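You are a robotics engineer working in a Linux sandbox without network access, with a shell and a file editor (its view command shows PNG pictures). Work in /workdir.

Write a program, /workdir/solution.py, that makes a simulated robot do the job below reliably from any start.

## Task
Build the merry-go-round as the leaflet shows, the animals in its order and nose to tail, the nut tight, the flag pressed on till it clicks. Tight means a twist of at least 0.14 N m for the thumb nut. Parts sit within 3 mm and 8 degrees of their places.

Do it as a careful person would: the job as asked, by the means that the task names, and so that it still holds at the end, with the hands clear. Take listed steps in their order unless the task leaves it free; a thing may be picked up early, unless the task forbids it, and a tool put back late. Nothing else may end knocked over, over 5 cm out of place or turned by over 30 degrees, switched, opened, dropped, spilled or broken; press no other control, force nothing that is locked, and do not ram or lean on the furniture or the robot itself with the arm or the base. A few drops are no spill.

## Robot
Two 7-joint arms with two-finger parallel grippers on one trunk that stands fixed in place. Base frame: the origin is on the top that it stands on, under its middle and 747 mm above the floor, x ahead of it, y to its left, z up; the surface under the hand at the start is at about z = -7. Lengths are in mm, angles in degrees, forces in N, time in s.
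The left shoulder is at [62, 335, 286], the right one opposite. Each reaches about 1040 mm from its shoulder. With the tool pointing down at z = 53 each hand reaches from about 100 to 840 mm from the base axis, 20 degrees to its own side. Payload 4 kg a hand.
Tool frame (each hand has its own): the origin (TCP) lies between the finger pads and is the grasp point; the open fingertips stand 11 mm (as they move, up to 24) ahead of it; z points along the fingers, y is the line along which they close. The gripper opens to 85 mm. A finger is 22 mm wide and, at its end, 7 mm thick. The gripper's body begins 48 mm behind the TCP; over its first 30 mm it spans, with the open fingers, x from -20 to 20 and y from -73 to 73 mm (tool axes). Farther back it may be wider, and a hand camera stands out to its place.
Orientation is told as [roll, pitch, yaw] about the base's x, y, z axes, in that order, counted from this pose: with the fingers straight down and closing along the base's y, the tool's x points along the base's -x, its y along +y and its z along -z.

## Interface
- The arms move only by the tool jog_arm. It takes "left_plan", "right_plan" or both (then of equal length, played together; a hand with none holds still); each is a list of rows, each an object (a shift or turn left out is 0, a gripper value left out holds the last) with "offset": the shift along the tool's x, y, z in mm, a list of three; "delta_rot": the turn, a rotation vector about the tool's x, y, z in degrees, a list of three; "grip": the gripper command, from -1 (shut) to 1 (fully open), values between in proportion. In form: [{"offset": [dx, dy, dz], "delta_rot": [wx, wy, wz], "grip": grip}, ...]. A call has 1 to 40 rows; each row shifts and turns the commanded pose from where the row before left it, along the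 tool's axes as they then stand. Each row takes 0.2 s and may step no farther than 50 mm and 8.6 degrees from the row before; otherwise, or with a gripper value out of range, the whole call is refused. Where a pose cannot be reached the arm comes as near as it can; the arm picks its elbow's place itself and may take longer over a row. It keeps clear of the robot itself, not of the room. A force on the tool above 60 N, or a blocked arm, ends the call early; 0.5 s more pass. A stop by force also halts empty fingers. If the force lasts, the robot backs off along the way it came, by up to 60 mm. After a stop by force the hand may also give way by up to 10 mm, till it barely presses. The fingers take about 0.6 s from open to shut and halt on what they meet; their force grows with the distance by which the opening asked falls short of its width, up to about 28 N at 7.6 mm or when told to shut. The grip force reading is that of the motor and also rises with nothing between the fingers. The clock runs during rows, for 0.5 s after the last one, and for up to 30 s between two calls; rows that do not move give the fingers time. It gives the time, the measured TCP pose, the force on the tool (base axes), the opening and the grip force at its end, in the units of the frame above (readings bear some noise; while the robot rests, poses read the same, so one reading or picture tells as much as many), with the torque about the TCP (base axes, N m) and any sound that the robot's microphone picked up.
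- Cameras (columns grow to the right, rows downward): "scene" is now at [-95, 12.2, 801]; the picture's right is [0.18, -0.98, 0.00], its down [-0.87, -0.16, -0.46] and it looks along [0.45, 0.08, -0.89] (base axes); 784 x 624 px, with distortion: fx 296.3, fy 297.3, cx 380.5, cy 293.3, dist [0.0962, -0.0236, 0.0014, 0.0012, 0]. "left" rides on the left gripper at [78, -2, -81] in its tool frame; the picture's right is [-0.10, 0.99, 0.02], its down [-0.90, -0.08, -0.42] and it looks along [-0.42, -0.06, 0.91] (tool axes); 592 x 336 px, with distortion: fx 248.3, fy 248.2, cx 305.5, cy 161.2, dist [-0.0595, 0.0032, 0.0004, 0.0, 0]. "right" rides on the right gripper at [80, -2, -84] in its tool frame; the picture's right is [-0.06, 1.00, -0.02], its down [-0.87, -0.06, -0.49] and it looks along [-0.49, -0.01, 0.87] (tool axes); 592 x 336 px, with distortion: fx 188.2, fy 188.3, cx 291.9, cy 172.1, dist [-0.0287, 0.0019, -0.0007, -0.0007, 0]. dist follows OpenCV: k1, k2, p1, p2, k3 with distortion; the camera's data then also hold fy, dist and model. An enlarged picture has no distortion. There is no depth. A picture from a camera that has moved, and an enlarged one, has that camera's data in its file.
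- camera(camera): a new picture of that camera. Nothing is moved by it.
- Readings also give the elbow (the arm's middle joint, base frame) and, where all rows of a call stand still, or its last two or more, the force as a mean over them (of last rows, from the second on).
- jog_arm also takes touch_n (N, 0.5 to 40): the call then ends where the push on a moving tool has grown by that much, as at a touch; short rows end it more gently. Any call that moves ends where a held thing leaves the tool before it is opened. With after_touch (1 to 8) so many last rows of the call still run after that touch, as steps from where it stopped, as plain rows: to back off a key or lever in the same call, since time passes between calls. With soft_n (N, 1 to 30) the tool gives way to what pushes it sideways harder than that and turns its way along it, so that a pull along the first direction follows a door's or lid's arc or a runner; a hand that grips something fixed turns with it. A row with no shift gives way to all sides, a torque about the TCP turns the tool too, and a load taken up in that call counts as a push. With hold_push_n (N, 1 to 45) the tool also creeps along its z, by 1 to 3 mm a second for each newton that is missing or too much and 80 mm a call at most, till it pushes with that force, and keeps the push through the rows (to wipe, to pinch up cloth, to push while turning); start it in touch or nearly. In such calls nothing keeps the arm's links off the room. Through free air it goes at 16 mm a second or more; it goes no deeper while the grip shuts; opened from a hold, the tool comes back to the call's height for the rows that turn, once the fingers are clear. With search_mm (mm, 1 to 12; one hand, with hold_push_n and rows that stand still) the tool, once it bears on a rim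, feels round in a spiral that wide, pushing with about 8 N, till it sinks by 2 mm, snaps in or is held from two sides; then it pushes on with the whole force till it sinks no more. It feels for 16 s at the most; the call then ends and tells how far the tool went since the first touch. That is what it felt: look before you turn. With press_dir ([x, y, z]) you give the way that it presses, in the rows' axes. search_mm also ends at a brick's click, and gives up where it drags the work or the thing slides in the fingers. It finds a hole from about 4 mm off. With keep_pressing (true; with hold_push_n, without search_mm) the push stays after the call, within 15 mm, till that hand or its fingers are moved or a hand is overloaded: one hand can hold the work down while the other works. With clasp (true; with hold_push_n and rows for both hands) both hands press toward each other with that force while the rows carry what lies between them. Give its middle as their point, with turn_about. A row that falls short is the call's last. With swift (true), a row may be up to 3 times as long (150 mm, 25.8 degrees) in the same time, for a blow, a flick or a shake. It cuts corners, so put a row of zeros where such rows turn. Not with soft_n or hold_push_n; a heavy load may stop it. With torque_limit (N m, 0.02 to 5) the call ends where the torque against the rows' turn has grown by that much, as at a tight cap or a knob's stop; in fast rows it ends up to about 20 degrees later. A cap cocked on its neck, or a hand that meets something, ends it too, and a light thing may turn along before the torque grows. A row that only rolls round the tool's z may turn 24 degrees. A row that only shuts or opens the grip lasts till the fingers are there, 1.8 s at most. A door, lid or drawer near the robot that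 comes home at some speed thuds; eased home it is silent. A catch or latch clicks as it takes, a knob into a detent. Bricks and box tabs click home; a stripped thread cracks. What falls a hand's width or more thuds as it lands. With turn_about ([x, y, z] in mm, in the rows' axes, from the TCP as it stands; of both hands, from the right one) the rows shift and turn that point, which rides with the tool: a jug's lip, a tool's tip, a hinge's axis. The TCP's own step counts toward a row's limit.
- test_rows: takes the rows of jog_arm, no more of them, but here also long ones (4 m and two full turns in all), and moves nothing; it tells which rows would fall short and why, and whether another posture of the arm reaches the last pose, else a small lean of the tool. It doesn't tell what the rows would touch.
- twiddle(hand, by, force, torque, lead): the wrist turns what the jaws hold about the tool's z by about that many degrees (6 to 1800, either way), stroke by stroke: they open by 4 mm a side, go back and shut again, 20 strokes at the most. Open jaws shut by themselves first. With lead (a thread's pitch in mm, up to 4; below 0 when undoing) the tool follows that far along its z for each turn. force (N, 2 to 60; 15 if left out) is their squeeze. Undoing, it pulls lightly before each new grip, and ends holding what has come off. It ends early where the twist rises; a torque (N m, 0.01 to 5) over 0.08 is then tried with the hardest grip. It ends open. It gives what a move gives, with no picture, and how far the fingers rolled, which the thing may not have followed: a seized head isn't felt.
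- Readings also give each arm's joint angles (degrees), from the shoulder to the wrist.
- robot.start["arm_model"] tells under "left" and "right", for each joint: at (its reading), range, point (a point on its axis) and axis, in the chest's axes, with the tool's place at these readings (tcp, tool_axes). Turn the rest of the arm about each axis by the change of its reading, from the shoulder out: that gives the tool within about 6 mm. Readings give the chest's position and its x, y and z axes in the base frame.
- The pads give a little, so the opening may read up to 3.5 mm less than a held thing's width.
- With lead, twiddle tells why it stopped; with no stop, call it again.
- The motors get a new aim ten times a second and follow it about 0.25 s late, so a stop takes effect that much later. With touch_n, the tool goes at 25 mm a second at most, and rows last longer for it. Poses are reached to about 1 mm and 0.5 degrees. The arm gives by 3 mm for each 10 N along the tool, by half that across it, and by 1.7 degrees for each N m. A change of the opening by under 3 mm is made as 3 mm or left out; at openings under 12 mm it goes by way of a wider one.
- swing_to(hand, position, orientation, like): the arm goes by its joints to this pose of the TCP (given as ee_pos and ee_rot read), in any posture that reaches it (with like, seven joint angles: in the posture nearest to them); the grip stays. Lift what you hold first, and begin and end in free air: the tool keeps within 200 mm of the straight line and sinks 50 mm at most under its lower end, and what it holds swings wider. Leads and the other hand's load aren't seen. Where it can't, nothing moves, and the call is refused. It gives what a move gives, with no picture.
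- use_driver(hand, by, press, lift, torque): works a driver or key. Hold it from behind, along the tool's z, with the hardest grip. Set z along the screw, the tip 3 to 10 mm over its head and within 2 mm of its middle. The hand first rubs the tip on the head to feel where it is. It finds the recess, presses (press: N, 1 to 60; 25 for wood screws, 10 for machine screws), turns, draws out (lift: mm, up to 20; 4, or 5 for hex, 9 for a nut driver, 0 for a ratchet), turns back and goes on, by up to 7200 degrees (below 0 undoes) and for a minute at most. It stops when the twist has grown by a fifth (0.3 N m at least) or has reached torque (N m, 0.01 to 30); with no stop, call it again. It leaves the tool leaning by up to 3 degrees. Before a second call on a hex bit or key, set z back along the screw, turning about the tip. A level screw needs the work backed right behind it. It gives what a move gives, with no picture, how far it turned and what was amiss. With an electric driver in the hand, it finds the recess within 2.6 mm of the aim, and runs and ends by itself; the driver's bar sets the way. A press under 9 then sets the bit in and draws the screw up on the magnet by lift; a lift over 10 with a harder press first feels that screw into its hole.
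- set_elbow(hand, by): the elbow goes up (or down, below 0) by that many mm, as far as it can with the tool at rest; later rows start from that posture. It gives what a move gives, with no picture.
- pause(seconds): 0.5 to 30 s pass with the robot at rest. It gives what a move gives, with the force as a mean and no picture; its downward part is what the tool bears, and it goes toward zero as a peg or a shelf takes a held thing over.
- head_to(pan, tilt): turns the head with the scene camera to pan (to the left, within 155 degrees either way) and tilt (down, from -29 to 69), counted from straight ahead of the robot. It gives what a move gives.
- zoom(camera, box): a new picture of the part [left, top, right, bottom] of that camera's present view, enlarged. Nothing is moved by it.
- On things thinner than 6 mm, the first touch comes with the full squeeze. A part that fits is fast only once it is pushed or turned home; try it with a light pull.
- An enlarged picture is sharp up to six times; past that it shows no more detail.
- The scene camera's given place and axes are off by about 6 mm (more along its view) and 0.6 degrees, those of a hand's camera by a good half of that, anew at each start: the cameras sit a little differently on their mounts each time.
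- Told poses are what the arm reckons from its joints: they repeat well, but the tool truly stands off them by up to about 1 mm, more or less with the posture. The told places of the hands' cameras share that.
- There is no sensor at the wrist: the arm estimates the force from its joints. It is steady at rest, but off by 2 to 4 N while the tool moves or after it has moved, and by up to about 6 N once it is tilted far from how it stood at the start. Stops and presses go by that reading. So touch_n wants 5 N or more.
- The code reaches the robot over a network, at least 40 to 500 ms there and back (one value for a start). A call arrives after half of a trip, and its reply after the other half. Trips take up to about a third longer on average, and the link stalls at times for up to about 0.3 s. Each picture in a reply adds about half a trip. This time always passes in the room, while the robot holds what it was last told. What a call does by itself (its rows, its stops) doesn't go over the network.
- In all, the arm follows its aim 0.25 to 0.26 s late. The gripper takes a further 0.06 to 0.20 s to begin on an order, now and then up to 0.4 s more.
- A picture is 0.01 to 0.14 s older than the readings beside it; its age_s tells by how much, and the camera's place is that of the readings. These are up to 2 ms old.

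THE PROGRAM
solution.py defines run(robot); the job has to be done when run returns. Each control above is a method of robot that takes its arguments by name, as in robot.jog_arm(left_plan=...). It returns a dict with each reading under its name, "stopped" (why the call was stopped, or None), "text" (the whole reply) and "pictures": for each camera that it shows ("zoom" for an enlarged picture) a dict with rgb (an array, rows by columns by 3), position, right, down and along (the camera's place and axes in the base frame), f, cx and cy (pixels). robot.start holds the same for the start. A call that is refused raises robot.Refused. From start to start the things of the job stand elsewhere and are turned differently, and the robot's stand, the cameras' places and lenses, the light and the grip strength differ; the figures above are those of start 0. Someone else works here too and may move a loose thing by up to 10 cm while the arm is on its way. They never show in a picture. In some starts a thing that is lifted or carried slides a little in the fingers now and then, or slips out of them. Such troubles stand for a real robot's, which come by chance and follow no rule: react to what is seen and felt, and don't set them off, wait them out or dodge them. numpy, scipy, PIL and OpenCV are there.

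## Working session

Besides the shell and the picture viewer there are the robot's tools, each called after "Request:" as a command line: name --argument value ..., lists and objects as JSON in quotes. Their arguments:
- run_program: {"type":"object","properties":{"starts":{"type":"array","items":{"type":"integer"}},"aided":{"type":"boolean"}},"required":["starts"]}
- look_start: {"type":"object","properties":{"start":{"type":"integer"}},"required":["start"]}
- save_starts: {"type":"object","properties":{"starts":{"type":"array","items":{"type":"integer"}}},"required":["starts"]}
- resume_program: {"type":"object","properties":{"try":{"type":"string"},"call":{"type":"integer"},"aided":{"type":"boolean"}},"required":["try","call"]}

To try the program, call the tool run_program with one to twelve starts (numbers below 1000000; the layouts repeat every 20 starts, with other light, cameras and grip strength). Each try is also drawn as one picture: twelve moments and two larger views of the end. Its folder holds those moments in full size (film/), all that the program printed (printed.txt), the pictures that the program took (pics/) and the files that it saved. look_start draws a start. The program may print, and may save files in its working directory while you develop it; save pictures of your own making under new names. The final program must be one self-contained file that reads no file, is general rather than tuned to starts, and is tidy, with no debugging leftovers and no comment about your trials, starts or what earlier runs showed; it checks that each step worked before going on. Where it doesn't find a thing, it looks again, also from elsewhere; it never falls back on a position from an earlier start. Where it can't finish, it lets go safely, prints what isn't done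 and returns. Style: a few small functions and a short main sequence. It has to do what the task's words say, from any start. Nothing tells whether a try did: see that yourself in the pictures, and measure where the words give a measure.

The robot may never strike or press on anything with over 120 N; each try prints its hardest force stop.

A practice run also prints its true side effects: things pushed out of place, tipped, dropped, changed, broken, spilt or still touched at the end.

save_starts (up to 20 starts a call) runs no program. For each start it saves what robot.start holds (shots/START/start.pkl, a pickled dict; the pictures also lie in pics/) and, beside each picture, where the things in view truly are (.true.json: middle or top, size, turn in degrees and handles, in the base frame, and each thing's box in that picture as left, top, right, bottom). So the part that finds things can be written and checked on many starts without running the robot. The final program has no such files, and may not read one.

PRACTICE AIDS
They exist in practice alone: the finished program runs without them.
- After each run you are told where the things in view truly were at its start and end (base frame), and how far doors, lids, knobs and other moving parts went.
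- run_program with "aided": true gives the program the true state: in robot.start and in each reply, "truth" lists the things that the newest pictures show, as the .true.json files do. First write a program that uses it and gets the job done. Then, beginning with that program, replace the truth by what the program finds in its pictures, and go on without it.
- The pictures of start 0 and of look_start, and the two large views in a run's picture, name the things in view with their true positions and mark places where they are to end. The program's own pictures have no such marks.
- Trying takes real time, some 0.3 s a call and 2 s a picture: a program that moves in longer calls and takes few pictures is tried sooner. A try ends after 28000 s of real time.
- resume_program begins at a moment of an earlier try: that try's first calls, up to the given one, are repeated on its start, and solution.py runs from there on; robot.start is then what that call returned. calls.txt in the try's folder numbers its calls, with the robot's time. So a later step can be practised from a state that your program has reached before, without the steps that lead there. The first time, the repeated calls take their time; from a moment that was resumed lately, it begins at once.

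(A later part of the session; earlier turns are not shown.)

Request:
run_program --starts '[37,46,47,48,49,50,51,52,53,54,55,56]' --aided true

```text
start 37: the program ran to its end; ended at 2327 s after 980 calls; force stops 0; side effects: none; picture: runs/043_start37/film.png
truly, at the start (base frame, mm): merry-go-round base middle [259.0, 101.0, 86.0], turned -84.0 degrees; round deck middle [274.0, 265.0, 22.0], turned 180.0 degrees; cone roof middle [252.0, 580.0, 22.0], turned -180.0 degrees; wooden horse middle [377.0, -119.0, 38.0], turned -175.0 degrees; wooden elephant middle [368.0, -43.0, 35.0], turned -173.0 degrees; wooden parrot middle [384.0, -194.0, 37.0], turned 5.0 degrees; wooden fish middle [393.0, -270.0, 36.0], turned -175.0 degrees; brass collar middle [191.0, -349.0, 4.0], turned 81.0 degrees; wooden column middle [310.0, -115.0, 38.0], turned 125.0 degrees; thumb nut middle [191.0, -69.0, 6.0], turned 163.0 degrees; wooden flag middle [325.0, -5.0, 14.0], turned 34.0 degrees; leaflet middle [552.0, 102.0, 132.0], turned -88.0 degrees; plywood rack middle [338.0, -160.0, 7.0], turned -85.0 degrees; yellow t-shirt middle [520.0, 527.0, 35.0], its own corners (two of the hem, then the upper outer ends) [[599.0, 538.0, 4.0], [528.0, 524.0, 4.0], [463.0, 620.0, 4.0], [582.0, 455.0, 4.0]], the middle of its top edge [435.0, 542.0, 8.0], 20% lying open; plastic tub middle [523.0, 536.0, 42.0], turned -85.0 degrees; plywood board middle [302.0, 395.0, 3.0], turned -85.0 degrees
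truly, at the end (base frame, mm): merry-go-round base middle [259.0, 101.0, 86.0], turned -84.0 degrees; round deck middle [259.0, 100.0, 47.0], turned -117.0 degrees; cone roof middle [259.0, 101.0, 127.0], turned 125.0 degrees; wooden horse middle [210.0, 124.0, 66.0], turned -117.0 degrees; wooden elephant middle [237.0, 51.0, 63.0], turned -27.0 degrees; wooden parrot middle [306.0, 75.0, 65.0], turned 64.0 degrees; wooden fish middle [283.0, 148.0, 64.0], turned 153.0 degrees; wooden column middle [259.0, 100.0, 86.0], turned 139.0 degrees; thumb nut middle [259.0, 101.0, 152.0], turned 117.0 degrees; wooden flag middle [346.0, 11.0, 6.0], turned 86.0 degrees; plywood rack middle [339.0, -161.0, 7.0], turned -85.0 degrees; plywood board middle [302.0, 394.0, 3.0], turned -85.0 degrees; yellow t-shirt middle [520.0, 527.0, 35.0], its own corners (two of the hem, then the upper outer ends) [[599.0, 538.0, 4.0], [528.0, 524.0, 4.0], [463.0, 620.0, 4.0], [582.0, 455.0, 4.0]], the middle of its top edge [435.0, 542.0, 8.0], 20% lying open; plastic tub middle [523.0, 536.0, 42.0], turned -85.0 degrees; printed napkin middle [602.0, -277.0, 32.0], its own corners [[637.0, -251.0, 6.0], [624.0, -349.0, 13.0], [518.0, -235.0, 43.0], [590.0, -194.0, -1.0]], 18% lying open; leaflet middle [552.0, 102.0, 132.0], turned -88.0 degrees
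Not done: mount flag, press flag

start 46: the program ran to its end; ended at 1824 s after 884 calls; force stops 0; side effects: none; picture: runs/043_start46/film.png
truly, at the start (base frame, mm): merry-go-round base middle [195.0, 123.0, 68.0], turned -95.0 degrees; round deck middle [195.0, 480.0, 12.0], turned 85.0 degrees; cone roof middle [219.0, 315.0, 14.0], turned 155.0 degrees; wooden horse middle [323.0, -145.0, 25.0], turned -177.0 degrees; wooden elephant middle [329.0, -212.0, 23.0], turned 4.0 degrees; wooden parrot middle [314.0, -12.0, 24.0], turned 4.0 degrees; wooden fish middle [319.0, -78.0, 24.0], turned 7.0 degrees; brass collar middle [168.0, -299.0, -4.0], turned -74.0 degrees; wooden column middle [243.0, -102.0, 25.0], turned 91.0 degrees; thumb nut middle [312.0, 59.0, -3.0], turned 10.0 degrees; wooden flag middle [152.0, -192.0, 3.0], turned 104.0 degrees; leaflet middle [492.0, 124.0, 124.0], turned -81.0 degrees; printed napkin middle [529.0, -268.0, 24.0], its own corners [[565.0, -242.0, -1.0], [549.0, -340.0, 5.0], [447.0, -223.0, 35.0], [519.0, -184.0, -9.0]], 18% lying open; plywood rack middle [283.0, -114.0, -2.0], turned -87.0 degrees; plywood board middle [242.0, 411.0, -5.0], turned -83.0 degrees; yellow t-shirt middle [473.0, 539.0, 27.0], its own corners (two of the hem, then the upper outer ends) [[552.0, 548.0, -3.0], [481.0, 535.0, -3.0], [419.0, 634.0, -4.0], [532.0, 465.0, -4.0]], the middle of its top edge [388.0, 557.0, 0.0], 20% lying open
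truly, at the end (base frame, mm): merry-go-round base middle [195.0, 123.0, 68.0], turned -95.0 degrees; round deck middle [195.0, 124.0, 33.0], turned 90.0 degrees; cone roof middle [195.0, 123.0, 104.0], turned 175.0 degrees; wooden horse middle [243.0, 124.0, 50.0], turned 90.0 degrees; wooden elephant middle [193.0, 172.0, 47.0], turned -180.0 degrees; wooden parrot middle [147.0, 125.0, 49.0], turned -90.0 degrees; wooden fish middle [195.0, 76.0, 49.0], turned 0.0 degrees; wooden column middle [194.0, 124.0, 67.0], turned 89.0 degrees; thumb nut middle [195.0, 123.0, 126.0], turned -72.0 degrees; wooden flag middle [199.0, 119.0, 157.0], turned -46.0 degrees; plywood rack middle [283.0, -114.0, -2.0], turned -86.0 degrees; plywood board middle [242.0, 411.0, -5.0], turned -83.0 degrees; yellow t-shirt middle [473.0, 539.0, 27.0], its own corners (two of the hem, then the upper outer ends) [[552.0, 548.0, -3.0], [481.0, 535.0, -3.0], [419.0, 634.0, -4.0], [532.0, 465.0, -4.0]], the middle of its top edge [388.0, 557.0, 0.0], 20% lying open; plastic tub middle [476.0, 548.0, 38.0], turned -87.0 degrees; printed napkin middle [529.0, -268.0, 24.0], its own corners [[565.0, -242.0, -1.0], [549.0, -340.0, 5.0], [447.0, -223.0, 35.0], [519.0, -184.0, -9.0]], 18% lying open; leaflet middle [492.0, 124.0, 124.0], turned -81.0 degrees
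All done.

start 47: the program ran to its end; ended at 1993 s after 926 calls; force stops 0; side effects: none; picture: runs/043_start47/film.png
truly, at the start (base frame, mm): merry-go-round base middle [270.0, -86.0, 75.0], turned -106.0 degrees; round deck middle [301.0, 130.0, 20.0], turned 2.0 degrees; cone roof middle [283.0, 360.0, 22.0], turned -35.0 degrees; wooden horse middle [359.0, -295.0, 33.0], turned 174.0 degrees; wooden elephant middle [364.0, -228.0, 30.0], turned 174.0 degrees; wooden parrot middle [347.0, -429.0, 31.0], turned 174.0 degrees; wooden fish middle [353.0, -362.0, 31.0], turned 174.0 degrees; brass collar middle [368.0, -120.0, 3.0], turned -15.0 degrees; wooden column middle [299.0, -280.0, 33.0], turned 125.0 degrees; thumb nut middle [401.0, -525.0, 4.0], turned -57.0 degrees; wooden flag middle [220.0, -416.0, 4.0], turned -45.0 degrees; leaflet middle [563.0, -80.0, 131.0], turned -95.0 degrees; printed napkin middle [549.0, -488.0, 31.0], its own corners [[588.0, -468.0, 5.0], [557.0, -562.0, 12.0], [474.0, -431.0, 42.0], [552.0, -403.0, -2.0]], 18% lying open; plywood rack middle [318.0, -325.0, 5.0], turned -96.0 degrees; plywood board middle [348.0, 229.0, 2.0], turned -100.0 degrees
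truly, at the end (base frame, mm): merry-go-round base middle [270.0, -86.0, 75.0], turned -106.0 degrees; round deck middle [270.0, -87.0, 40.0], turned 64.0 degrees; cone roof middle [271.0, -86.0, 111.0], turned -16.0 degrees; wooden horse middle [226.0, -66.0, 57.0], turned -116.0 degrees; wooden elephant middle [251.0, -131.0, 55.0], turned -26.0 degrees; wooden parrot middle [313.0, -108.0, 56.0], turned 64.0 degrees; wooden fish middle [291.0, -44.0, 56.0], turned 154.0 degrees; brass collar middle [270.0, -86.0, 22.0], turned -49.0 degrees; wooden column middle [271.0, -86.0, 75.0], turned 136.0 degrees; thumb nut middle [270.0, -86.0, 134.0], turned -149.0 degrees; wooden flag middle [271.0, -92.0, 165.0], turned -78.0 degrees; plywood board middle [348.0, 229.0, 2.0], turned -100.0 degrees; plywood rack middle [319.0, -317.0, 5.0], turned -96.0 degrees; printed napkin middle [549.0, -488.0, 31.0], its own corners [[588.0, -468.0, 5.0], [557.0, -562.0, 12.0], [474.0, -431.0, 42.0], [552.0, -403.0, -2.0]], 18% lying open; yellow t-shirt middle [613.0, 318.0, 34.0], its own corners (two of the hem, then the upper outer ends) [[693.0, 315.0, 4.0], [620.0, 314.0, 4.0], [574.0, 420.0, 3.0], [661.0, 236.0, 3.0]], the middle of its top edge [532.0, 349.0, 7.0], 20% lying open; plastic tub middle [617.0, 327.0, 45.0], turned -95.0 degrees
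All done.

start 48: the program ran to its end; ended at 2014 s after 933 calls; force stops 0; side effects: none; picture: runs/043_start48/film.png
truly, at the start (base frame, mm): merry-go-round base middle [267.0, -17.0, 82.0], turned -83.0 degrees; round deck middle [311.0, 179.0, 21.0], turned 75.0 degrees; cone roof middle [298.0, 363.0, 23.0], turned -161.0 degrees; wooden horse middle [404.0, -201.0, 36.0], turned -168.0 degrees; wooden elephant middle [436.0, -343.0, 32.0], turned 12.0 degrees; wooden parrot middle [388.0, -130.0, 34.0], turned 12.0 degrees; wooden fish middle [419.0, -272.0, 34.0], turned -168.0 degrees; brass collar middle [393.0, -446.0, 3.0], turned 106.0 degrees; wooden column middle [314.0, -210.0, 36.0], turned 160.0 degrees; thumb nut middle [310.0, -431.0, 5.0], turned 108.0 degrees; wooden flag middle [221.0, -190.0, 5.0], turned -133.0 degrees; leaflet middle [546.0, 35.0, 131.0], turned -83.0 degrees; printed napkin middle [621.0, -376.0, 31.0], its own corners [[655.0, -348.0, 6.0], [645.0, -447.0, 12.0], [536.0, -336.0, 43.0], [606.0, -293.0, -2.0]], 18% lying open; plywood rack middle [371.0, -245.0, 5.0], turned -78.0 degrees
truly, at the end (base frame, mm): merry-go-round base middle [267.0, -17.0, 82.0], turned -83.0 degrees; round deck middle [268.0, -17.0, 44.0], turned 10.0 degrees; cone roof middle [267.0, -18.0, 121.0], turned -161.0 degrees; wooden horse middle [277.0, -68.0, 63.0], turned 10.0 degrees; wooden elephant middle [318.0, -6.0, 59.0], turned 100.0 degrees; wooden parrot middle [260.0, 34.0, 61.0], turned -170.0 degrees; wooden fish middle [217.0, -25.0, 61.0], turned -80.0 degrees; brass collar middle [268.0, -18.0, 24.0], turned -165.0 degrees; wooden column middle [268.0, -17.0, 81.0], turned 160.0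 degrees; thumb nut middle [267.0, -17.0, 145.0], turned 44.0 degrees; wooden flag middle [261.0, -19.0, 178.0], turned -167.0 degrees; plywood rack middle [371.0, -245.0, 6.0], turned -78.0 degrees; plywood board middle [291.0, 267.0, 2.0], turned -80.0 degrees; yellow t-shirt middle [514.0, 426.0, 34.0], its own corners (two of the hem, then the upper outer ends) [[593.0, 439.0, 4.0], [522.0, 423.0, 4.0], [454.0, 517.0, 4.0], [578.0, 356.0, 4.0]], the middle of its top edge [428.0, 438.0, 7.0], 20% lying open; plastic tub middle [516.0, 435.0, 46.0], turned -83.0 degrees; leaflet middle [546.0, 35.0, 131.0], turned -83.0 degrees
All done.

start 49: the program ran to its end; ended at 1902 s after 851 calls; force stops 0; side effects: none; picture: runs/043_start49/film.png
truly, at the start (base frame, mm): merry-go-round base middle [258.0, 95.0, 75.0], turned -97.0 degrees; round deck middle [227.0, 518.0, 15.0], turned 47.0 degrees; cone roof middle [317.0, 321.0, 17.0], turned -144.0 degrees; wooden horse middle [375.0, -137.0, 29.0], turned 171.0 degrees; wooden elephant middle [385.0, -66.0, 26.0], turned 171.0 degrees; wooden parrot middle [363.0, -208.0, 28.0], turned -9.0 degrees; wooden fish middle [354.0, -280.0, 28.0], turned 171.0 degrees; brass collar middle [341.0, -42.0, 12.0], turned 57.0 degrees; wooden column middle [289.0, -102.0, 29.0], turned -59.0 degrees; thumb nut middle [224.0, -317.0, -1.0], turned -175.0 degrees; wooden flag middle [203.0, -238.0, -1.0], turned 103.0 degrees; printed napkin middle [578.0, -311.0, 25.0], its own corners [[614.0, -287.0, 0.0], [597.0, -384.0, 6.0], [496.0, -265.0, 37.0], [569.0, -227.0, -7.0]], 18% lying open; leaflet middle [539.0, 74.0, 125.0], turned -89.0 degrees; plywood rack middle [329.0, -166.0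, 0.0], turned -99.0 degrees; plywood board middle [295.0, 375.0, -4.0], turned -87.0 degrees
truly, at the end (base frame, mm): merry-go-round base middle [258.0, 95.0, 75.0], turned -97.0 degrees; round deck middle [258.0, 95.0, 38.0], turned 150.0 degrees; cone roof middle [258.0, 95.0, 114.0], turned -144.0 degrees; wooden horse middle [214.0, 121.0, 56.0], turned -120.0 degrees; wooden elephant middle [234.0, 50.0, 53.0], turned -30.0 degrees; wooden parrot middle [302.0, 68.0, 55.0], turned 60.0 degrees; wooden fish middle [284.0, 139.0, 55.0], turned 149.0 degrees; brass collar middle [259.0, 95.0, 18.0], turned 151.0 degrees; wooden column middle [259.0, 96.0, 75.0], turned -56.0 degrees; thumb nut middle [258.0, 95.0, 138.0], turned 123.0 degrees; wooden flag middle [254.0, 91.0, 171.0], turned -139.0 degrees; plywood rack middle [329.0, -166.0, 0.0], turned -99.0 degrees; plywood board middle [295.0, 375.0, -4.0], turned -87.0 degrees; yellow t-shirt middle [534.0, 496.0, 28.0], its own corners (two of the hem, then the upper outer ends) [[613.0, 503.0, -2.0], [541.0, 492.0, -2.0], [480.0, 592.0, -3.0], [592.0, 421.0, -3.0]], the middle of its top edge [449.0, 515.0, 1.0], 20% lying open; plastic tub middle [536.0, 505.0, 35.0], turned -88.0 degrees; printed napkin middle [578.0, -311.0, 25.0], its own corners [[614.0, -287.0, 0.0], [597.0, -384.0, 6.0], [496.0, -265.0, 37.0], [569.0, -227.0, -7.0]], 18% lying open
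All done.

start 50: the program ran to its end; ended at 2080 s after 951 calls; force stops 0; side effects: none; picture: runs/043_start50/film.png
truly, at the start (base frame, mm): merry-go-round base middle [266.0, -11.0, 77.0], turned -76.0 degrees; round deck middle [261.0, 181.0, 18.0], turned -75.0 degrees; cone roof middle [233.0, 393.0, 20.0], turned 57.0 degrees; wooden horse middle [375.0, -233.0, 32.0], turned 8.0 degrees; wooden elephant middle [363.0, -163.0, 29.0], turned -170.0 degrees; wooden parrot middle [395.0, -372.0, 31.0], turned -175.0 degrees; wooden fish middle [385.0, -302.0, 31.0], turned 8.0 degrees; brass collar middle [243.0, -333.0, 1.0], turned 113.0 degrees; wooden column middle [286.0, -251.0, 32.0], turned 99.0 degrees; thumb nut middle [283.0, -382.0, 17.0], turned -27.0 degrees; wooden flag middle [188.0, -222.0, 8.0], turned 29.0 degrees; printed napkin middle [589.0, -418.0, 29.0], its own corners [[625.0, -393.0, 4.0], [608.0, -490.0, 10.0], [508.0, -371.0, 41.0], [581.0, -334.0, -4.0]], 18% lying open; leaflet middle [554.0, -13.0, 129.0], turned -87.0 degrees; plywood rack middle [340.0, -273.0, 3.0], turned -82.0 degrees; yellow t-shirt middle [547.0, 389.0, 32.0], its own corners (two of the hem, then the upper outer ends) [[626.0, 397.0, 2.0], [554.0, 386.0, 1.0], [494.0, 486.0, 1.0], [604.0, 315.0, 1.0]], the middle of its top edge [462.0, 409.0, 5.0], 20% lying open
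truly, at the end (base frame, mm): merry-go-round base middle [266.0, -11.0, 77.0], turned -76.0 degrees; round deck middle [266.0, -11.0, 40.0], turned -15.0 degrees; cone roof middle [267.0, -11.0, 115.0], turned 73.0 degrees; wooden horse middle [315.0, -23.0, 58.0], turned 75.0 degrees; wooden elephant middle [277.0, 39.0, 55.0], turned 165.0 degrees; wooden parrot middle [218.0, 3.0, 57.0], turned -104.0 degrees; wooden fish middle [253.0, -59.0, 57.0], turned -15.0 degrees; wooden column middle [267.0, -11.0, 77.0], turned 91.0 degrees; thumb nut middle [266.0, -11.0, 138.0], turned -6.0 degrees; wooden flag middle [267.0, -17.0, 170.0], turned -88.0 degrees; plywood rack middle [340.0, -272.0, 3.0], turned -82.0 degrees; plywood board middle [304.0, 272.0, 0.0], turned -89.0 degrees; yellow t-shirt middle [547.0, 389.0, 32.0], its own corners (two of the hem, then the upper outer ends) [[626.0, 397.0, 2.0], [554.0, 386.0, 1.0], [494.0, 486.0, 1.0], [604.0, 315.0, 1.0]], the middle of its top edge [462.0, 409.0, 5.0], 20% lying open; plastic tub middle [549.0, 399.0, 40.0], turned -88.0 degrees; printed napkin middle [589.0, -418.0, 29.0], its own corners [[625.0, -393.0, 4.0], [608.0, -490.0, 10.0], [508.0, -371.0, 41.0], [581.0, -334.0, -4.0]], 18% lying open; leaflet middle [554.0, -13.0, 129.0], turned -87.0 degrees
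All done.

start 51: the program ran to its end; ended at 1976 s after 953 calls; force stops 0; side effects: none; picture: runs/043_start51/film.png
truly, at the start (base frame, mm): merry-go-round base middle [257.0, -89.0, 66.0], turned -98.0 degrees; round deck middle [335.0, 155.0, 11.0], turned 132.0 degrees; cone roof middle [245.0, 347.0, 13.0], turned 57.0 degrees; wooden horse middle [372.0, -300.0, 24.0], turned -2.0 degrees; wooden elephant middle [369.0, -234.0, 22.0], turned -180.0 degrees; wooden parrot middle [371.0, -366.0, 23.0], turned 0.0 degrees; wooden fish middle [373.0, -432.0, 23.0], turned 177.0 degrees; brass collar middle [427.0, -131.0, -5.0], turned -15.0 degrees; wooden column middle [290.0, -324.0, 24.0], turned 177.0 degrees; thumb nut middle [205.0, -424.0, -3.0], turned 99.0 degrees; wooden flag middle [212.0, -235.0, 0.0], turned 138.0 degrees; leaflet middle [565.0, -53.0, 123.0], turned -88.0 degrees; printed napkin middle [592.0, -474.0, 23.0], its own corners [[629.0, -451.0, -2.0], [609.0, -548.0, 4.0], [512.0, -426.0, 35.0], [586.0, -390.0, -9.0]], 18% lying open; plywood rack middle [334.0, -333.0, -3.0], turned -90.0 degrees
truly, at the end (base frame, mm): merry-go-round base middle [285.0, -45.0, 66.0], turned -99.0 degrees; round deck middle [285.0, -45.0, 32.0], turned -29.0 degrees; cone roof middle [286.0, -45.0, 102.0], turned 73.0 degrees; wooden horse middle [244.0, -22.0, 49.0], turned -119.0 degrees; wooden elephant middle [264.0, -87.0, 46.0], turned -29.0 degrees; wooden parrot middle [326.0, -69.0, 48.0], turned 61.0 degrees; wooden fish middle [309.0, -4.0, 48.0], turned 150.0 degrees; brass collar middle [285.0, -45.0, 14.0], turned -34.0 degrees; thumb nut middle [285.0, -45.0, 124.0], turned -130.0 degrees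; wooden flag middle [282.0, -50.0, 154.0], turned -125.0 degrees; plywood rack middle [332.0, -333.0, -3.0], turned -89.0 degrees; plywood board middle [333.0, 226.0, -6.0], turned -89.0 degrees; yellow t-shirt middle [571.0, 333.0, 26.0], its own corners (two of the hem, then the upper outer ends) [[650.0, 339.0, -4.0], [578.0, 330.0, -4.0], [521.0, 431.0, -5.0], [627.0, 257.0, -5.0]], the middle of its top edge [487.0, 355.0, -1.0], 20% lying open; plastic tub middle [574.0, 343.0, 34.0], turned -89.0 degrees; printed napkin middle [592.0, -474.0, 23.0], its own corners [[629.0, -451.0, -2.0], [609.0, -548.0, 4.0], [512.0, -426.0, 35.0], [586.0, -390.0, -9.0]], 18% lying open; leaflet middle [565.0, -53.0, 123.0], turned -88.0 degrees
Trying again: the elephant slipped out of the fingers.
All done.

start 52: the program ran to its end; ended at 2172 s after 1067 calls; force stops 1, the hardest at 60 N; side effects: none; picture: runs/043_start52/film.png
truly, at the start (base frame, mm): merry-go-round base middle [280.0, 71.0, 81.0], turned -86.0 degrees; round deck middle [349.0, 458.0, 17.0], turned 91.0 degrees; cone roof middle [341.0, 264.0, 20.0], turned 111.0 degrees; wooden horse middle [392.0, -224.0, 33.0], turned -175.0 degrees; wooden elephant middle [387.0, -74.0, 30.0], turned -179.0 degrees; wooden parrot middle [396.0, -299.0, 32.0], turned 175.0 degrees; wooden fish middle [392.0, -149.0, 32.0], turned -179.0 degrees; brass collar middle [419.0, -119.0, 15.0], turned 6.0 degrees; wooden column middle [304.0, -134.0, 33.0], turned -131.0 degrees; thumb nut middle [366.0, -358.0, 2.0], turned -174.0 degrees; wooden flag middle [431.0, -67.0, 9.0], turned -99.0 degrees; leaflet middle [574.0, 78.0, 127.0], turned -89.0 degrees; printed napkin middle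 [606.0, -329.0, 27.0], its own corners [[643.0, -305.0, 2.0], [623.0, -402.0, 8.0], [525.0, -281.0, 39.0], [599.0, -245.0, -5.0]], 18% lying open; plywood rack middle [350.0, -187.0, 2.0], turned -89.0 degrees; plywood board middle [361.0, 357.0, -1.0], turned -86.0 degrees; yellow t-shirt middle [578.0, 478.0, 31.0], its own corners (two of the hem, then the upper outer ends) [[657.0, 485.0, 0.0], [585.0, 475.0, 0.0], [527.0, 576.0, 0.0], [634.0, 403.0, 0.0]], the middle of its top edge [494.0, 500.0, 4.0], 20% lying open
truly, at the end (base frame, mm): merry-go-round base middle [280.0, 71.0, 81.0], turned -86.0 degrees; round deck middle [280.0, 71.0, 42.0], turned -24.0 degrees; cone roof middle [280.0, 71.0, 121.0], turned 116.0 degrees; wooden horse middle [258.0, 22.0, 61.0], turned -25.0 degrees; wooden elephant middle [330.0, 51.0, 58.0], turned 66.0 degrees; wooden parrot middle [304.0, 119.0, 60.0], turned 155.0 degrees; wooden fish middle [232.0, 93.0, 60.0], turned -115.0 degrees; brass collar middle [280.0, 71.0, 22.0], turned 165.0 degrees; wooden column middle [281.0, 71.0, 80.0], turned -132.0 degrees; thumb nut middle [280.0, 71.0, 146.0], turned -179.0 degrees; wooden flag middle [275.0, 67.0, 181.0], turned -142.0 degrees; plywood board middle [361.0, 357.0, -1.0], turned -86.0 degrees; plywood rack middle [350.0, -187.0, 2.0], turned -89.0 degrees; yellow t-shirt middle [578.0, 478.0, 31.0], its own corners (two of the hem, then the upper outer ends) [[657.0, 485.0, 0.0], [585.0, 475.0, 0.0], [527.0, 576.0, 0.0], [634.0, 403.0, 0.0]], the middle of its top edge [494.0, 500.0, 4.0], 20% lying open; plastic tub middle [581.0, 488.0, 41.0], turned -89.0 degrees; printed napkin middle [606.0, -329.0, 27.0], its own corners [[643.0, -305.0, 2.0], [623.0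, -402.0, 8.0], [525.0, -281.0, 39.0], [599.0, -245.0, -5.0]], 18% lying open
Trying again: the right hand was stopped on its way.
Trying again: the nut is no longer where it was.
All done.

start 53: the program ran to its end; ended at 2399 s after 974 calls; force stops 0; side effects: none; picture: runs/043_start53/film.png
truly, at the start (base frame, mm): merry-go-round base middle [286.0, 43.0, 75.0], turned -83.0 degrees; round deck middle [324.0, 430.0, 22.0], turned 152.0 degrees; cone roof middle [299.0, 223.0, 23.0], turned -130.0 degrees; wooden horse middle [406.0, -189.0, 34.0], turned -172.0 degrees; wooden elephant middle [426.0, -318.0, 31.0], turned 8.0 degrees; wooden parrot middle [397.0, -124.0, 32.0], turned 9.0 degrees; wooden fish middle [416.0, -253.0, 32.0], turned -172.0 degrees; brass collar middle [443.0, -30.0, 5.0], turned -101.0 degrees; wooden column middle [350.0, -193.0, 34.0], turned -179.0 degrees; thumb nut middle [500.0, -315.0, 6.0], turned 0.0 degrees; wooden flag middle [298.0, -74.0, 6.0], turned -155.0 degrees; leaflet middle [569.0, 60.0, 133.0], turned -85.0 degrees; plywood rack middle [374.0, -226.0, 6.0], turned -82.0 degrees; printed napkin middle [628.0, -344.0, 33.0], its own corners [[663.0, -317.0, 7.0], [650.0, -415.0, 14.0], [545.0, -302.0, 44.0], [616.0, -260.0, 0.0]], 18% lying open; plywood board middle [333.0, 327.0, 4.0], turned -82.0 degrees; yellow t-shirt middle [546.0, 460.0, 36.0], its own corners (two of the hem, then the upper outer ends) [[625.0, 472.0, 5.0], [553.0, 457.0, 5.0], [489.0, 554.0, 5.0], [608.0, 389.0, 5.0]], the middle of its top edge [461.0, 476.0, 9.0], 20% lying open
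truly, at the end (base frame, mm): merry-go-round base middle [286.0, 43.0, 75.0], turned -83.0 degrees; round deck middle [286.0, 42.0, 41.0], turned -29.0 degrees; cone roof middle [286.0, 42.0, 110.0], turned -121.0 degrees; wooden horse middle [245.0, 65.0, 58.0], turned -120.0 degrees; wooden elephant middle [265.0, 1.0, 55.0], turned -29.0 degrees; wooden parrot middle [326.0, 18.0, 57.0], turned 60.0 degrees; wooden fish middle [310.0, 82.0, 56.0], turned 151.0 degrees; brass collar middle [286.0, 42.0, 23.0], turned 132.0 degrees; wooden column middle [287.0, 43.0, 75.0], turned -178.0 degrees; thumb nut middle [286.0, 43.0, 132.0], turned -36.0 degrees; wooden flag middle [290.0, 47.0, 162.0], turned 51.0 degrees; plywood rack middle [373.0, -226.0, 6.0], turned -82.0 degrees; plywood board middle [333.0, 327.0, 4.0], turned -82.0 degrees; yellow t-shirt middle [546.0, 460.0, 36.0], its own corners (two of the hem, then the upper outer ends) [[625.0, 472.0, 5.0], [553.0, 457.0, 5.0], [489.0, 554.0, 5.0], [608.0, 389.0, 5.0]], the middle of its top edge [461.0, 476.0, 9.0], 20% lying open; plastic tub middle [548.0, 470.0, 44.0], turned -85.0 degrees; printed napkin middle [628.0, -344.0, 33.0], its own corners [[663.0, -317.0, 7.0], [650.0, -415.0, 14.0], [545.0, -302.0, 44.0], [616.0, -260.0, 0.0]], 18% lying open
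Trying again: the flag slipped out of the fingers.
All done.

start 54: the program ran to its end; ended at 2322 s after 1139 calls; force stops 0; side effects: none; picture: runs/043_start54/film.png
truly, at the start (base frame, mm): merry-go-round base middle [244.0, 65.0, 67.0], turned -58.0 degrees; round deck middle [225.0, 473.0, 12.0], turned -134.0 degrees; cone roof middle [256.0, 244.0, 14.0], turned -146.0 degrees; wooden horse middle [323.0, -223.0, 24.0], turned -178.0 degrees; wooden elephant middle [327.0, -289.0, 22.0], turned 2.0 degrees; wooden parrot middle [318.0, -90.0, 23.0], turned 2.0 degrees; wooden fish middle [321.0, -157.0, 23.0], turned 4.0 degrees; brass collar middle [142.0, -197.0, -5.0], turned -30.0 degrees; wooden column middle [232.0, -136.0, 24.0], turned -117.0 degrees; thumb nut middle [145.0, -114.0, -3.0], turned -134.0 degrees; wooden flag middle [416.0, -222.0, 1.0], turned -163.0 degrees; leaflet middle [506.0, 65.0, 123.0], turned -78.0 degrees; printed napkin middle [552.0, -340.0, 23.0], its own corners [[588.0, -315.0, -2.0], [572.0, -412.0, 4.0], [470.0, -295.0, 35.0], [543.0, -256.0, -9.0]], 18% lying open; plywood rack middle [284.0, -191.0, -3.0], turned -88.0 degrees
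truly, at the end (base frame, mm): merry-go-round base middle [244.0, 64.0, 67.0], turned -58.0 degrees; round deck middle [245.0, 65.0, 32.0], turned -178.0 degrees; cone roof middle [245.0, 64.0, 102.0], turned -145.0 degrees; wooden horse middle [292.0, 67.0, 49.0], turned 92.0 degrees; wooden fish middle [245.0, 18.0, 48.0], turned 2.0 degrees; thumb nut middle [244.0, 64.0, 125.0], turned 4.0 degrees; wooden flag middle [245.0, 59.0, 155.0], turned -86.0 degrees; plywood rack middle [284.0, -191.0, -3.0], turned -88.0 degrees; plywood board middle [253.0, 336.0, -6.0], turned -85.0 degrees; yellow t-shirt middle [498.0, 466.0, 26.0], its own corners (two of the hem, then the upper outer ends) [[577.0, 475.0, -4.0], [505.0, 463.0, -5.0], [444.0, 562.0, -5.0], [557.0, 393.0, -5.0]], the middle of its top edge [413.0, 485.0, -1.0], 20% lying open; plastic tub middle [501.0, 476.0, 33.0], turned -87.0 degrees; printed napkin middle [552.0, -340.0, 23.0], its own corners [[588.0, -315.0, -2.0], [572.0, -412.0, 4.0], [470.0, -295.0, 35.0], [543.0, -256.0, -9.0]], 18% lying open; leaflet middle [506.0, 65.0, 123.0], turned -78.0 degrees
Trying again: the collar cannot be taken as it lies.
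All done.

start 55: the program ran to its end; ended at 2072 s after 861 calls; force stops 1, the hardest at 60 N; side effects: none; picture: runs/043_start55/film.png
truly, at the start (base frame, mm): merry-go-round base middle [263.0, -51.0, 73.0], turned -99.0 degrees; round deck middle [365.0, 308.0, 17.0], turned -62.0 degrees; cone roof middle [325.0, 138.0, 19.0], turned 141.0 degrees; wooden horse middle [353.0, -324.0, 30.0], turned -175.0 degrees; wooden elephant middle [361.0, -391.0, 27.0], turned 5.0 degrees; wooden parrot middle [341.0, -189.0, 29.0], turned 5.0 degrees; wooden fish middle [347.0, -256.0, 28.0], turned -175.0 degrees; brass collar middle [225.0, -507.0, 0.0], turned 1.0 degrees; wooden column middle [276.0, -266.0, 30.0], turned -162.0 degrees; thumb nut middle [252.0, -318.0, 15.0], turned -76.0 degrees; wooden flag middle [381.0, -365.0, 15.0], turned -69.0 degrees; leaflet middle [552.0, -58.0, 128.0], turned -105.0 degrees; printed napkin middle [530.0, -474.0, 28.0], its own corners [[569.0, -455.0, 3.0], [537.0, -549.0, 9.0], [456.0, -416.0, 40.0], [534.0, -390.0, -5.0]], 18% lying open; plywood rack middle [312.0, -293.0, 2.0], turned -85.0 degrees
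truly, at the end (base frame, mm): merry-go-round base middle [264.0, -52.0, 73.0], turned -99.0 degrees; round deck middle [264.0, -52.0, 38.0], turned -16.0 degrees; cone roof middle [265.0, -52.0, 109.0], turned 135.0 degrees; wooden horse middle [218.0, -39.0, 55.0], turned -106.0 degrees; wooden elephant middle [253.0, -99.0, 52.0], turned -16.0 degrees; wooden parrot middle [310.0, -67.0, 54.0], turned 73.0 degrees; wooden fish middle [278.0, -6.0, 53.0], turned 163.0 degrees; thumb nut middle [264.0, -52.0, 131.0], turned -155.0 degrees; wooden flag middle [259.0, -51.0, 162.0], turned 176.0 degrees; plywood board middle [360.0, 244.0, -1.0], turned -87.0 degrees; plywood rack middle [311.0, -293.0, 2.0], turned -85.0 degrees; printed napkin middle [530.0, -474.0, 28.0], its own corners [[569.0, -455.0, 3.0], [537.0, -549.0, 9.0], [456.0, -416.0, 40.0], [534.0, -390.0, -5.0]], 18% lying open; yellow t-shirt middle [607.0, 331.0, 31.0], its own corners (two of the hem, then the upper outer ends) [[687.0, 326.0, 1.0], [614.0, 326.0, 1.0], [569.0, 434.0, 1.0], [654.0, 248.0, 1.0]], the middle of its top edge [526.0, 363.0, 4.0], 20% lying open; plastic tub middle [612.0, 339.0, 44.0], turned -96.0 degrees; leaflet middle [552.0, -58.0, 128.0], turned -105.0 degrees
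All done.

start 56: the program ran to its end; ended at 1976 s after 922 calls; force stops 0; side effects: none; picture: runs/043_start56/film.png
truly, at the start (base frame, mm): merry-go-round base middle [311.0, 65.0, 69.0], turned -103.0 degrees; round deck middle [344.0, 232.0, 12.0], turned 96.0 degrees; cone roof middle [362.0, 424.0, 14.0], turned -126.0 degrees; wooden horse middle [387.0, -178.0, 25.0], turned 4.0 degrees; wooden elephant middle [380.0, -110.0, 22.0], turned -176.0 degrees; wooden parrot middle [391.0, -245.0, 24.0], turned -176.0 degrees; wooden fish middle [396.0, -313.0, 24.0], turned -176.0 degrees; brass collar middle [228.0, -170.0, -5.0], turned -101.0 degrees; wooden column middle [312.0, -159.0, 25.0], turned -40.0 degrees; thumb nut middle [319.0, -409.0, -3.0], turned -15.0 degrees; wooden flag middle [279.0, -367.0, -3.0], turned 58.0 degrees; leaflet middle [565.0, 70.0, 123.0], turned -96.0 degrees; printed napkin middle [588.0, -359.0, 23.0], its own corners [[626.0, -336.0, -2.0], [602.0, -432.0, 4.0], [510.0, -307.0, 35.0], [585.0, -274.0, -9.0]], 18% lying open; plywood rack middle [350.0, -214.0, -3.0], turned -86.0 degrees; plywood board middle [353.0, 327.0, -6.0], turned -96.0 degrees
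truly, at the end (base frame, mm): merry-go-round base middle [311.0, 65.0, 69.0], turned -103.0 degrees; round deck middle [312.0, 65.0, 33.0], turned 128.0 degrees; cone roof middle [311.0, 64.0, 105.0], turned -145.0 degrees; wooden horse middle [342.0, 26.0, 51.0], turned 38.0 degrees; wooden elephant middle [349.0, 96.0, 48.0], turned 128.0 degrees; wooden parrot middle [283.0, 104.0, 49.0], turned -142.0 degrees; wooden fish middle [273.0, 36.0, 49.0], turned -52.0 degrees; brass collar middle [311.0, 65.0, 15.0], turned 158.0 degrees; wooden column middle [312.0, 65.0, 68.0], turned -61.0 degrees; thumb nut middle [311.0, 65.0, 128.0], turned -140.0 degrees; wooden flag middle [307.0, 61.0, 159.0], turned -139.0 degrees; plywood rack middle [350.0, -214.0, -3.0], turned -87.0 degrees; plywood board middle [353.0, 327.0, -6.0], turned -96.0 degrees; yellow t-shirt middle [597.0, 449.0, 26.0], its own corners (two of the hem, then the upper outer ends) [[676.0, 452.0, -4.0], [604.0, 446.0, -4.0], [550.0, 549.0, -5.0], [650.0, 371.0, -5.0]], the middle of its top edge [514.0, 474.0, -1.0], 20% lying open; printed napkin middle [588.0, -359.0, 23.0], its own corners [[626.0, -336.0, -2.0], [602.0, -432.0, 4.0], [510.0, -307.0, 35.0], [585.0, -274.0, -9.0]], 18% lying open; plastic tub middle [601.0, 459.0, 33.0], turned -91.0 degrees
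All done.
```

```bash
cd /workdir && ls && cat lg.sh mk.sh && bash lg.sh 43 37 | tail -90
```

```text
__pycache__
cal.pkl
cal0.py
cal1.py
dev.py
e1.py
e2.py
e3.py
e4.py
e5.py
ed.py
ex
keep.pkl
lg.sh
mk.sh
mont.py
mv.py
old
pics
pl.sh
raw.py
rs.py
runs
sh.py
shots
solution.py
src
src_bak_ctx10
src_bak_ctx11
src_bak_ctx9
st1.py
st2.py
st3.py
st4.py
st5.py
st6.py
start0
t1.py
t10.py
t11.py
t12.py
t13.py
t14.py
t15.py
t16.py
t17.py
t18.py
t19.py
t2.py
t20.py
t21.py
t22.py
t23.py
t24.py
t25.py
t26.py
t27.py
t28.py
t29.py
t3.py
t30.py
t31.py
t32.py
t33.py
t34.py
t4.py
t40.py
t41.py
t42.py
t43.py
t44.py
t45.py
t46.py
t47.py
t48.py
t49.py
t5.py
t50.py
t51.py
t52.py
t6.py
t7.py
t8.py
t9.py
tr.py
v
w2.py
x4.npy
cat $(ls -d runs/${1:+$(printf %03d $1)}*${2:+_start$2} | tail -1)/log.txt | sed "s/\([^ ]\)  */\1 /g; s/\[ /[/g; s/ \]/]/g; s/jog_arm //; s/'//g; s/hold_push_n, search_mm, press_dir/search/; s/the [a-z]* tool went since the first touch/went/; s/stopped in row [0-9]* ([a-z]* hand)//; s/; the commanded pose is now the measured one//; s/it sank and bears again, or is held from two sides/SANK/; s/\. / /g; s/\.\]/]/g" | grep -v "${X:-look \|set_elbow\|swing_to\|spot }" | cut -c1-260
cd /workdir; cat src/*.py "$@" > solution.py; python -m py_compile solution.py && wc -l solution.py
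1497 glance nut True p183 0.89 d[-0.3 0.1 0] y-42.3
1502 #767 [touch_n] [258.7 101 178.3] F [-1.5 1.6 2.1] w 44.5 
1562 #768 twiddle [by, torque, lead] [259.2 100.7 174.8] F [-1.8 -0.3 -1.1] w 45.1 fingers rolled: 720.0 strokes: 6
1622 #769 twiddle [by, torque, lead] [259.4 100.8 171.8] F [-3 -0.3 -1] w 45.1 fingers rolled: 720.0 strokes: 6
1664 #770 twiddle [by, torque, lead] [258.6 101 171.2] F [-2.1 0.2 -1.4] w 45.6 fingers rolled: 400.0 strokes: 5 stopped: the twist at the wrist rose to the torque asked for
1674 locate nut p185 0.94 [259.7 100.4 152.2] y-156 t0.0 err[0.7 -0.6 0.2] y117 t0
1674 glance roof True p186 0.94 d[-0 0.1 -0] y-40.0
1674 is_seated nut True [0.5 -0 1.7 0 0 0]
1691 locate flag p188 0.75 [324.8 -5.3 14.5] y33 t71.8 err[-0.2 -0.3 0.5] y34 t72
1691 is_seated flag False [45.6 -90.6 -152.4 59.5 40.3 7.1]
1726 glance flag True p189 0.78 d[-0.2 0.1 -0.4] y33.1
1731 #794 [touch_n] [311.4 0.5 50.9] F [-2.1 -1.2 4.3] w 0.0 
1733 #795 [touch_n] [311.9 1.1 47.4] F [-3 -1.2 4.2] w 0.0 : TOUCH
1736 #796 [hold_push_n, press_dir] [363.4 31 25.5] F [-2.5 -0.8 2.7] w 0.0 
1737 stroke flag right (140, 22) (140, 22) 2
1737 drag flag True (139, 22)
1751 locate flag p191 0.73 [324.8 -5 14.5] y34 t71.8 err[-0.2 -1 0.5] y34 t72
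1751 is_seated flag False [45.6 -90.5 -152.4 59.4 40.4 7.3]
1786 glance flag True p192 0.80 d[0.1 0 -0.4] y33.5
1792 #813 [touch_n] [311.2 1.3 51.4] F [-1.4 -0.2 1.7] w 0.0 
1794 #814 [touch_n] [312.9 1.5 47.4] F [-2.4 0.5 1.7] w 0.0 : TOUCH
1798 #815 [hold_push_n, press_dir] [363.6 30.3 24.9] F [-4.5 -3.1 3.9] w 0.0 
1799 stroke flag right (140, 22) (140, 22) 2
1799 drag flag True (140, 22)
1813 locate flag p194 0.68 [325.7 -4.6 14.7] y34 t71.9 err[0.7 -0.6 0.7] y34 t72
1813 is_seated flag False [46.5 -90.1 -152.4 59.5 40.5 7.3]
1846 glance flag True p195 0.77 d[-0.4 -0.4 -0.1] y34.1
1851 #829 [touch_n] [312.1 1.5 50.3] F [-1 1.1 1.4] w 0.0 
1853 #830 [touch_n] [313.1 2.3 47.5] F [-1 -0.2 1.8] w 0.0 : TOUCH
1857 #831 [hold_push_n, press_dir] [364.6 30.4 29.2] F [-3.4 -1.5 1.2] w 0.0 
1858 stroke flag right (140, 22) (140, 22) 2
1858 drag flag True (139, 22)
1872 locate flag p197 0.74 [325.2 -4.8 14.6] y34 t72.2 err[0.2 -0.8 0.6] y34 t72
1872 is_seated flag False [46.1 -90.2 -152.4 59.8 40.5 7.1]
1908 glance flag True p198 0.76 d[0.5 -0.2 -0.2] y33.9
1913 #848 [touch_n] [312.9 0.5 51.2] F [-1.3 -0.6 0.8] w 0.0 
1915 #849 [touch_n] [313.1 1.1 47.2] F [-2.3 -0.8 2.4] w 0.0 : TOUCH
1918 #850 [hold_push_n, press_dir] [365.1 30.6 32.6] F [-2.4 -1.7 1.3] w 0.0 
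1919 stroke flag right (140, 22) (140, 22) 2
1919 drag flag True (139, 22)
1934 locate flag p200 0.74 [325.5 -4.1 14.5] y34 t72.6 err[0.5 -0.1 0.5] y34 t72
1934 is_seated flag False [46.3 -89.5 -152.4 60.1 40.8 7.1]
1970 glance flag True p201 0.77 d[-0 -0.1 -0.4] y33.9
1975 #867 [touch_n] [313.1 2.2 51.1] F [-1.9 -0.6 2.4] w 0.0 
1978 #868 [touch_n] [313.4 2.7 47.6] F [-0.8 -0.1 2.4] w 0.0 : TOUCH
1981 #869 [hold_push_n, press_dir] [365.5 32.5 27.9] F [-3.2 -0.9 1.9] w 0.0 
1982 stroke flag right (140, 22) (140, 22) 2
1982 drag flag True (139, 22)
1997 locate flag p203 0.74 [327.5 -1.6 13.6] y40 t74.1 err[-0.5 -0.6 0.6] y40 t74
1997 is_seated flag False [46.6 -89 -152.3 50.3 54.5 -4.6]
2033 glance flag True p204 0.77 d[-0.1 0 -0.2] y39.9
2038 #886 [touch_n] [313.7 3 50.6] F [-1.8 -0.4 0.2] w 0.0 
2040 #887 [touch_n] [314.3 3.3 47.1] F [-1.5 0.2 2] w 0.0 : TOUCH
2044 #888 [hold_push_n, press_dir] [367.2 33.7 27.5] F [-3.2 -0.7 0] w 0.0 
2045 stroke flag right (140, 22) (140, 22) 2
2045 drag flag True (140, 22)
2075 locate flag p211 0.68 [331 2.3 13] y46 t74.8 err[1 -0.7 1] y46 t75
2075 is_seated flag False [48.7 -87.6 -152.3 47.3 57.9 1.3]
2107 glance flag True p212 0.80 d[0.2 -1.2 0.2] y46.1
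2112 #909 [touch_n] [317 4.3 51.2] F [-2.2 0.2 1.3] w 0.0 
2115 #910 [touch_n] [317.2 4.2 45.8] F [-0.9 0.1 2] w 0.0 : TOUCH
2119 #911 [hold_push_n, press_dir] [369.1 33.5 28.6] F [-2.8 -1.1 1.5] w 0.0 
2120 stroke flag right (140, 22) (140, 22) 2
2120 drag flag True (140, 22)
2135 locate flag p214 0.73 [332.2 5.1 11.4] y53 t78.1 err[0.2 -0.9 1.4] y54 t78
2135 is_seated flag False [48.6 -87.4 -152.1 45.8 63.3 6.9]
2175 glance flag True p215 0.82 d[-0.4 0.4 -0.4] y53.6
2180 #931 [touch_n] [316.6 7.1 48.9] F [-0.7 -1.5 0.8] w 0.0 
2182 #932 [touch_n] [316.9 7.1 45.9] F [-0.5 -0.6 2.5] w 0.0 : TOUCH
2186 #933 [hold_push_n, press_dir] [369.7 36.6 35.3] F [-2.2 -0.8 -0.3] w 0.0 
2187 stroke flag right (-40, -22) (-40, -22) 2
2187 drag flag True (-39, -22)
2204 locate flag p217 0.70 [343.8 10.9 10.3] y29 t72.1 err[-0.2 -0.1 1.3] y31 t73
2204 is_seated flag False [60.3 -81.3 -152.5 27.2 66.8 -3.8]
2242 glance flag True p218 0.64 d[-0.2 -0.5 -0.3] y29.2
2247 #952 [touch_n] [327.5 15.5 50.5] F [-2.4 -0.3 0.6] w 0.0 
2250 #953 [touch_n] [328.3 16.2 46.3] F [-2.7 -0.4 1.3] w 0.0 : TOUCH
2252 #954 [hold_push_n, press_dir] [353.3 30.5 36.9] F [-1.3 -0.7 0.6] w 0.0 
2253 stroke flag right (140, 14) (140, 14) 2
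2253 drag flag True (139, 14)
2260 locate flag p220 0.77 [341.4 6.5 10.6] y65 t80.2 err[0.4 -1.5 0.6] y64 t80
2260 is_seated flag False [56.7 -90.5 -152 28.3 75 -1.1]
2302 glance flag True p221 0.88 d[-0.2 0.7 -0.2] y64.6
2306 #971 [touch_n] [325.3 6.3 50.2] F [-0.5 0.1 2.8] w 0.0 
2309 #972 [touch_n] [326.8 6 45.7] F [-1.6 0 3.1] w 0.0 : TOUCH
2317 #973 [hold_push_n, press_dir] [401.7 136.5 25] F [-3.7 -3.6 6] w 0.0 
2319 stroke flag right (-40, -22) (-40, -22) 2
2319 drag flag True (-40, -22)
2327 PRINT Not done: mount flag, press flag
2327 END cpu 1501 pics 222 calls 980
```

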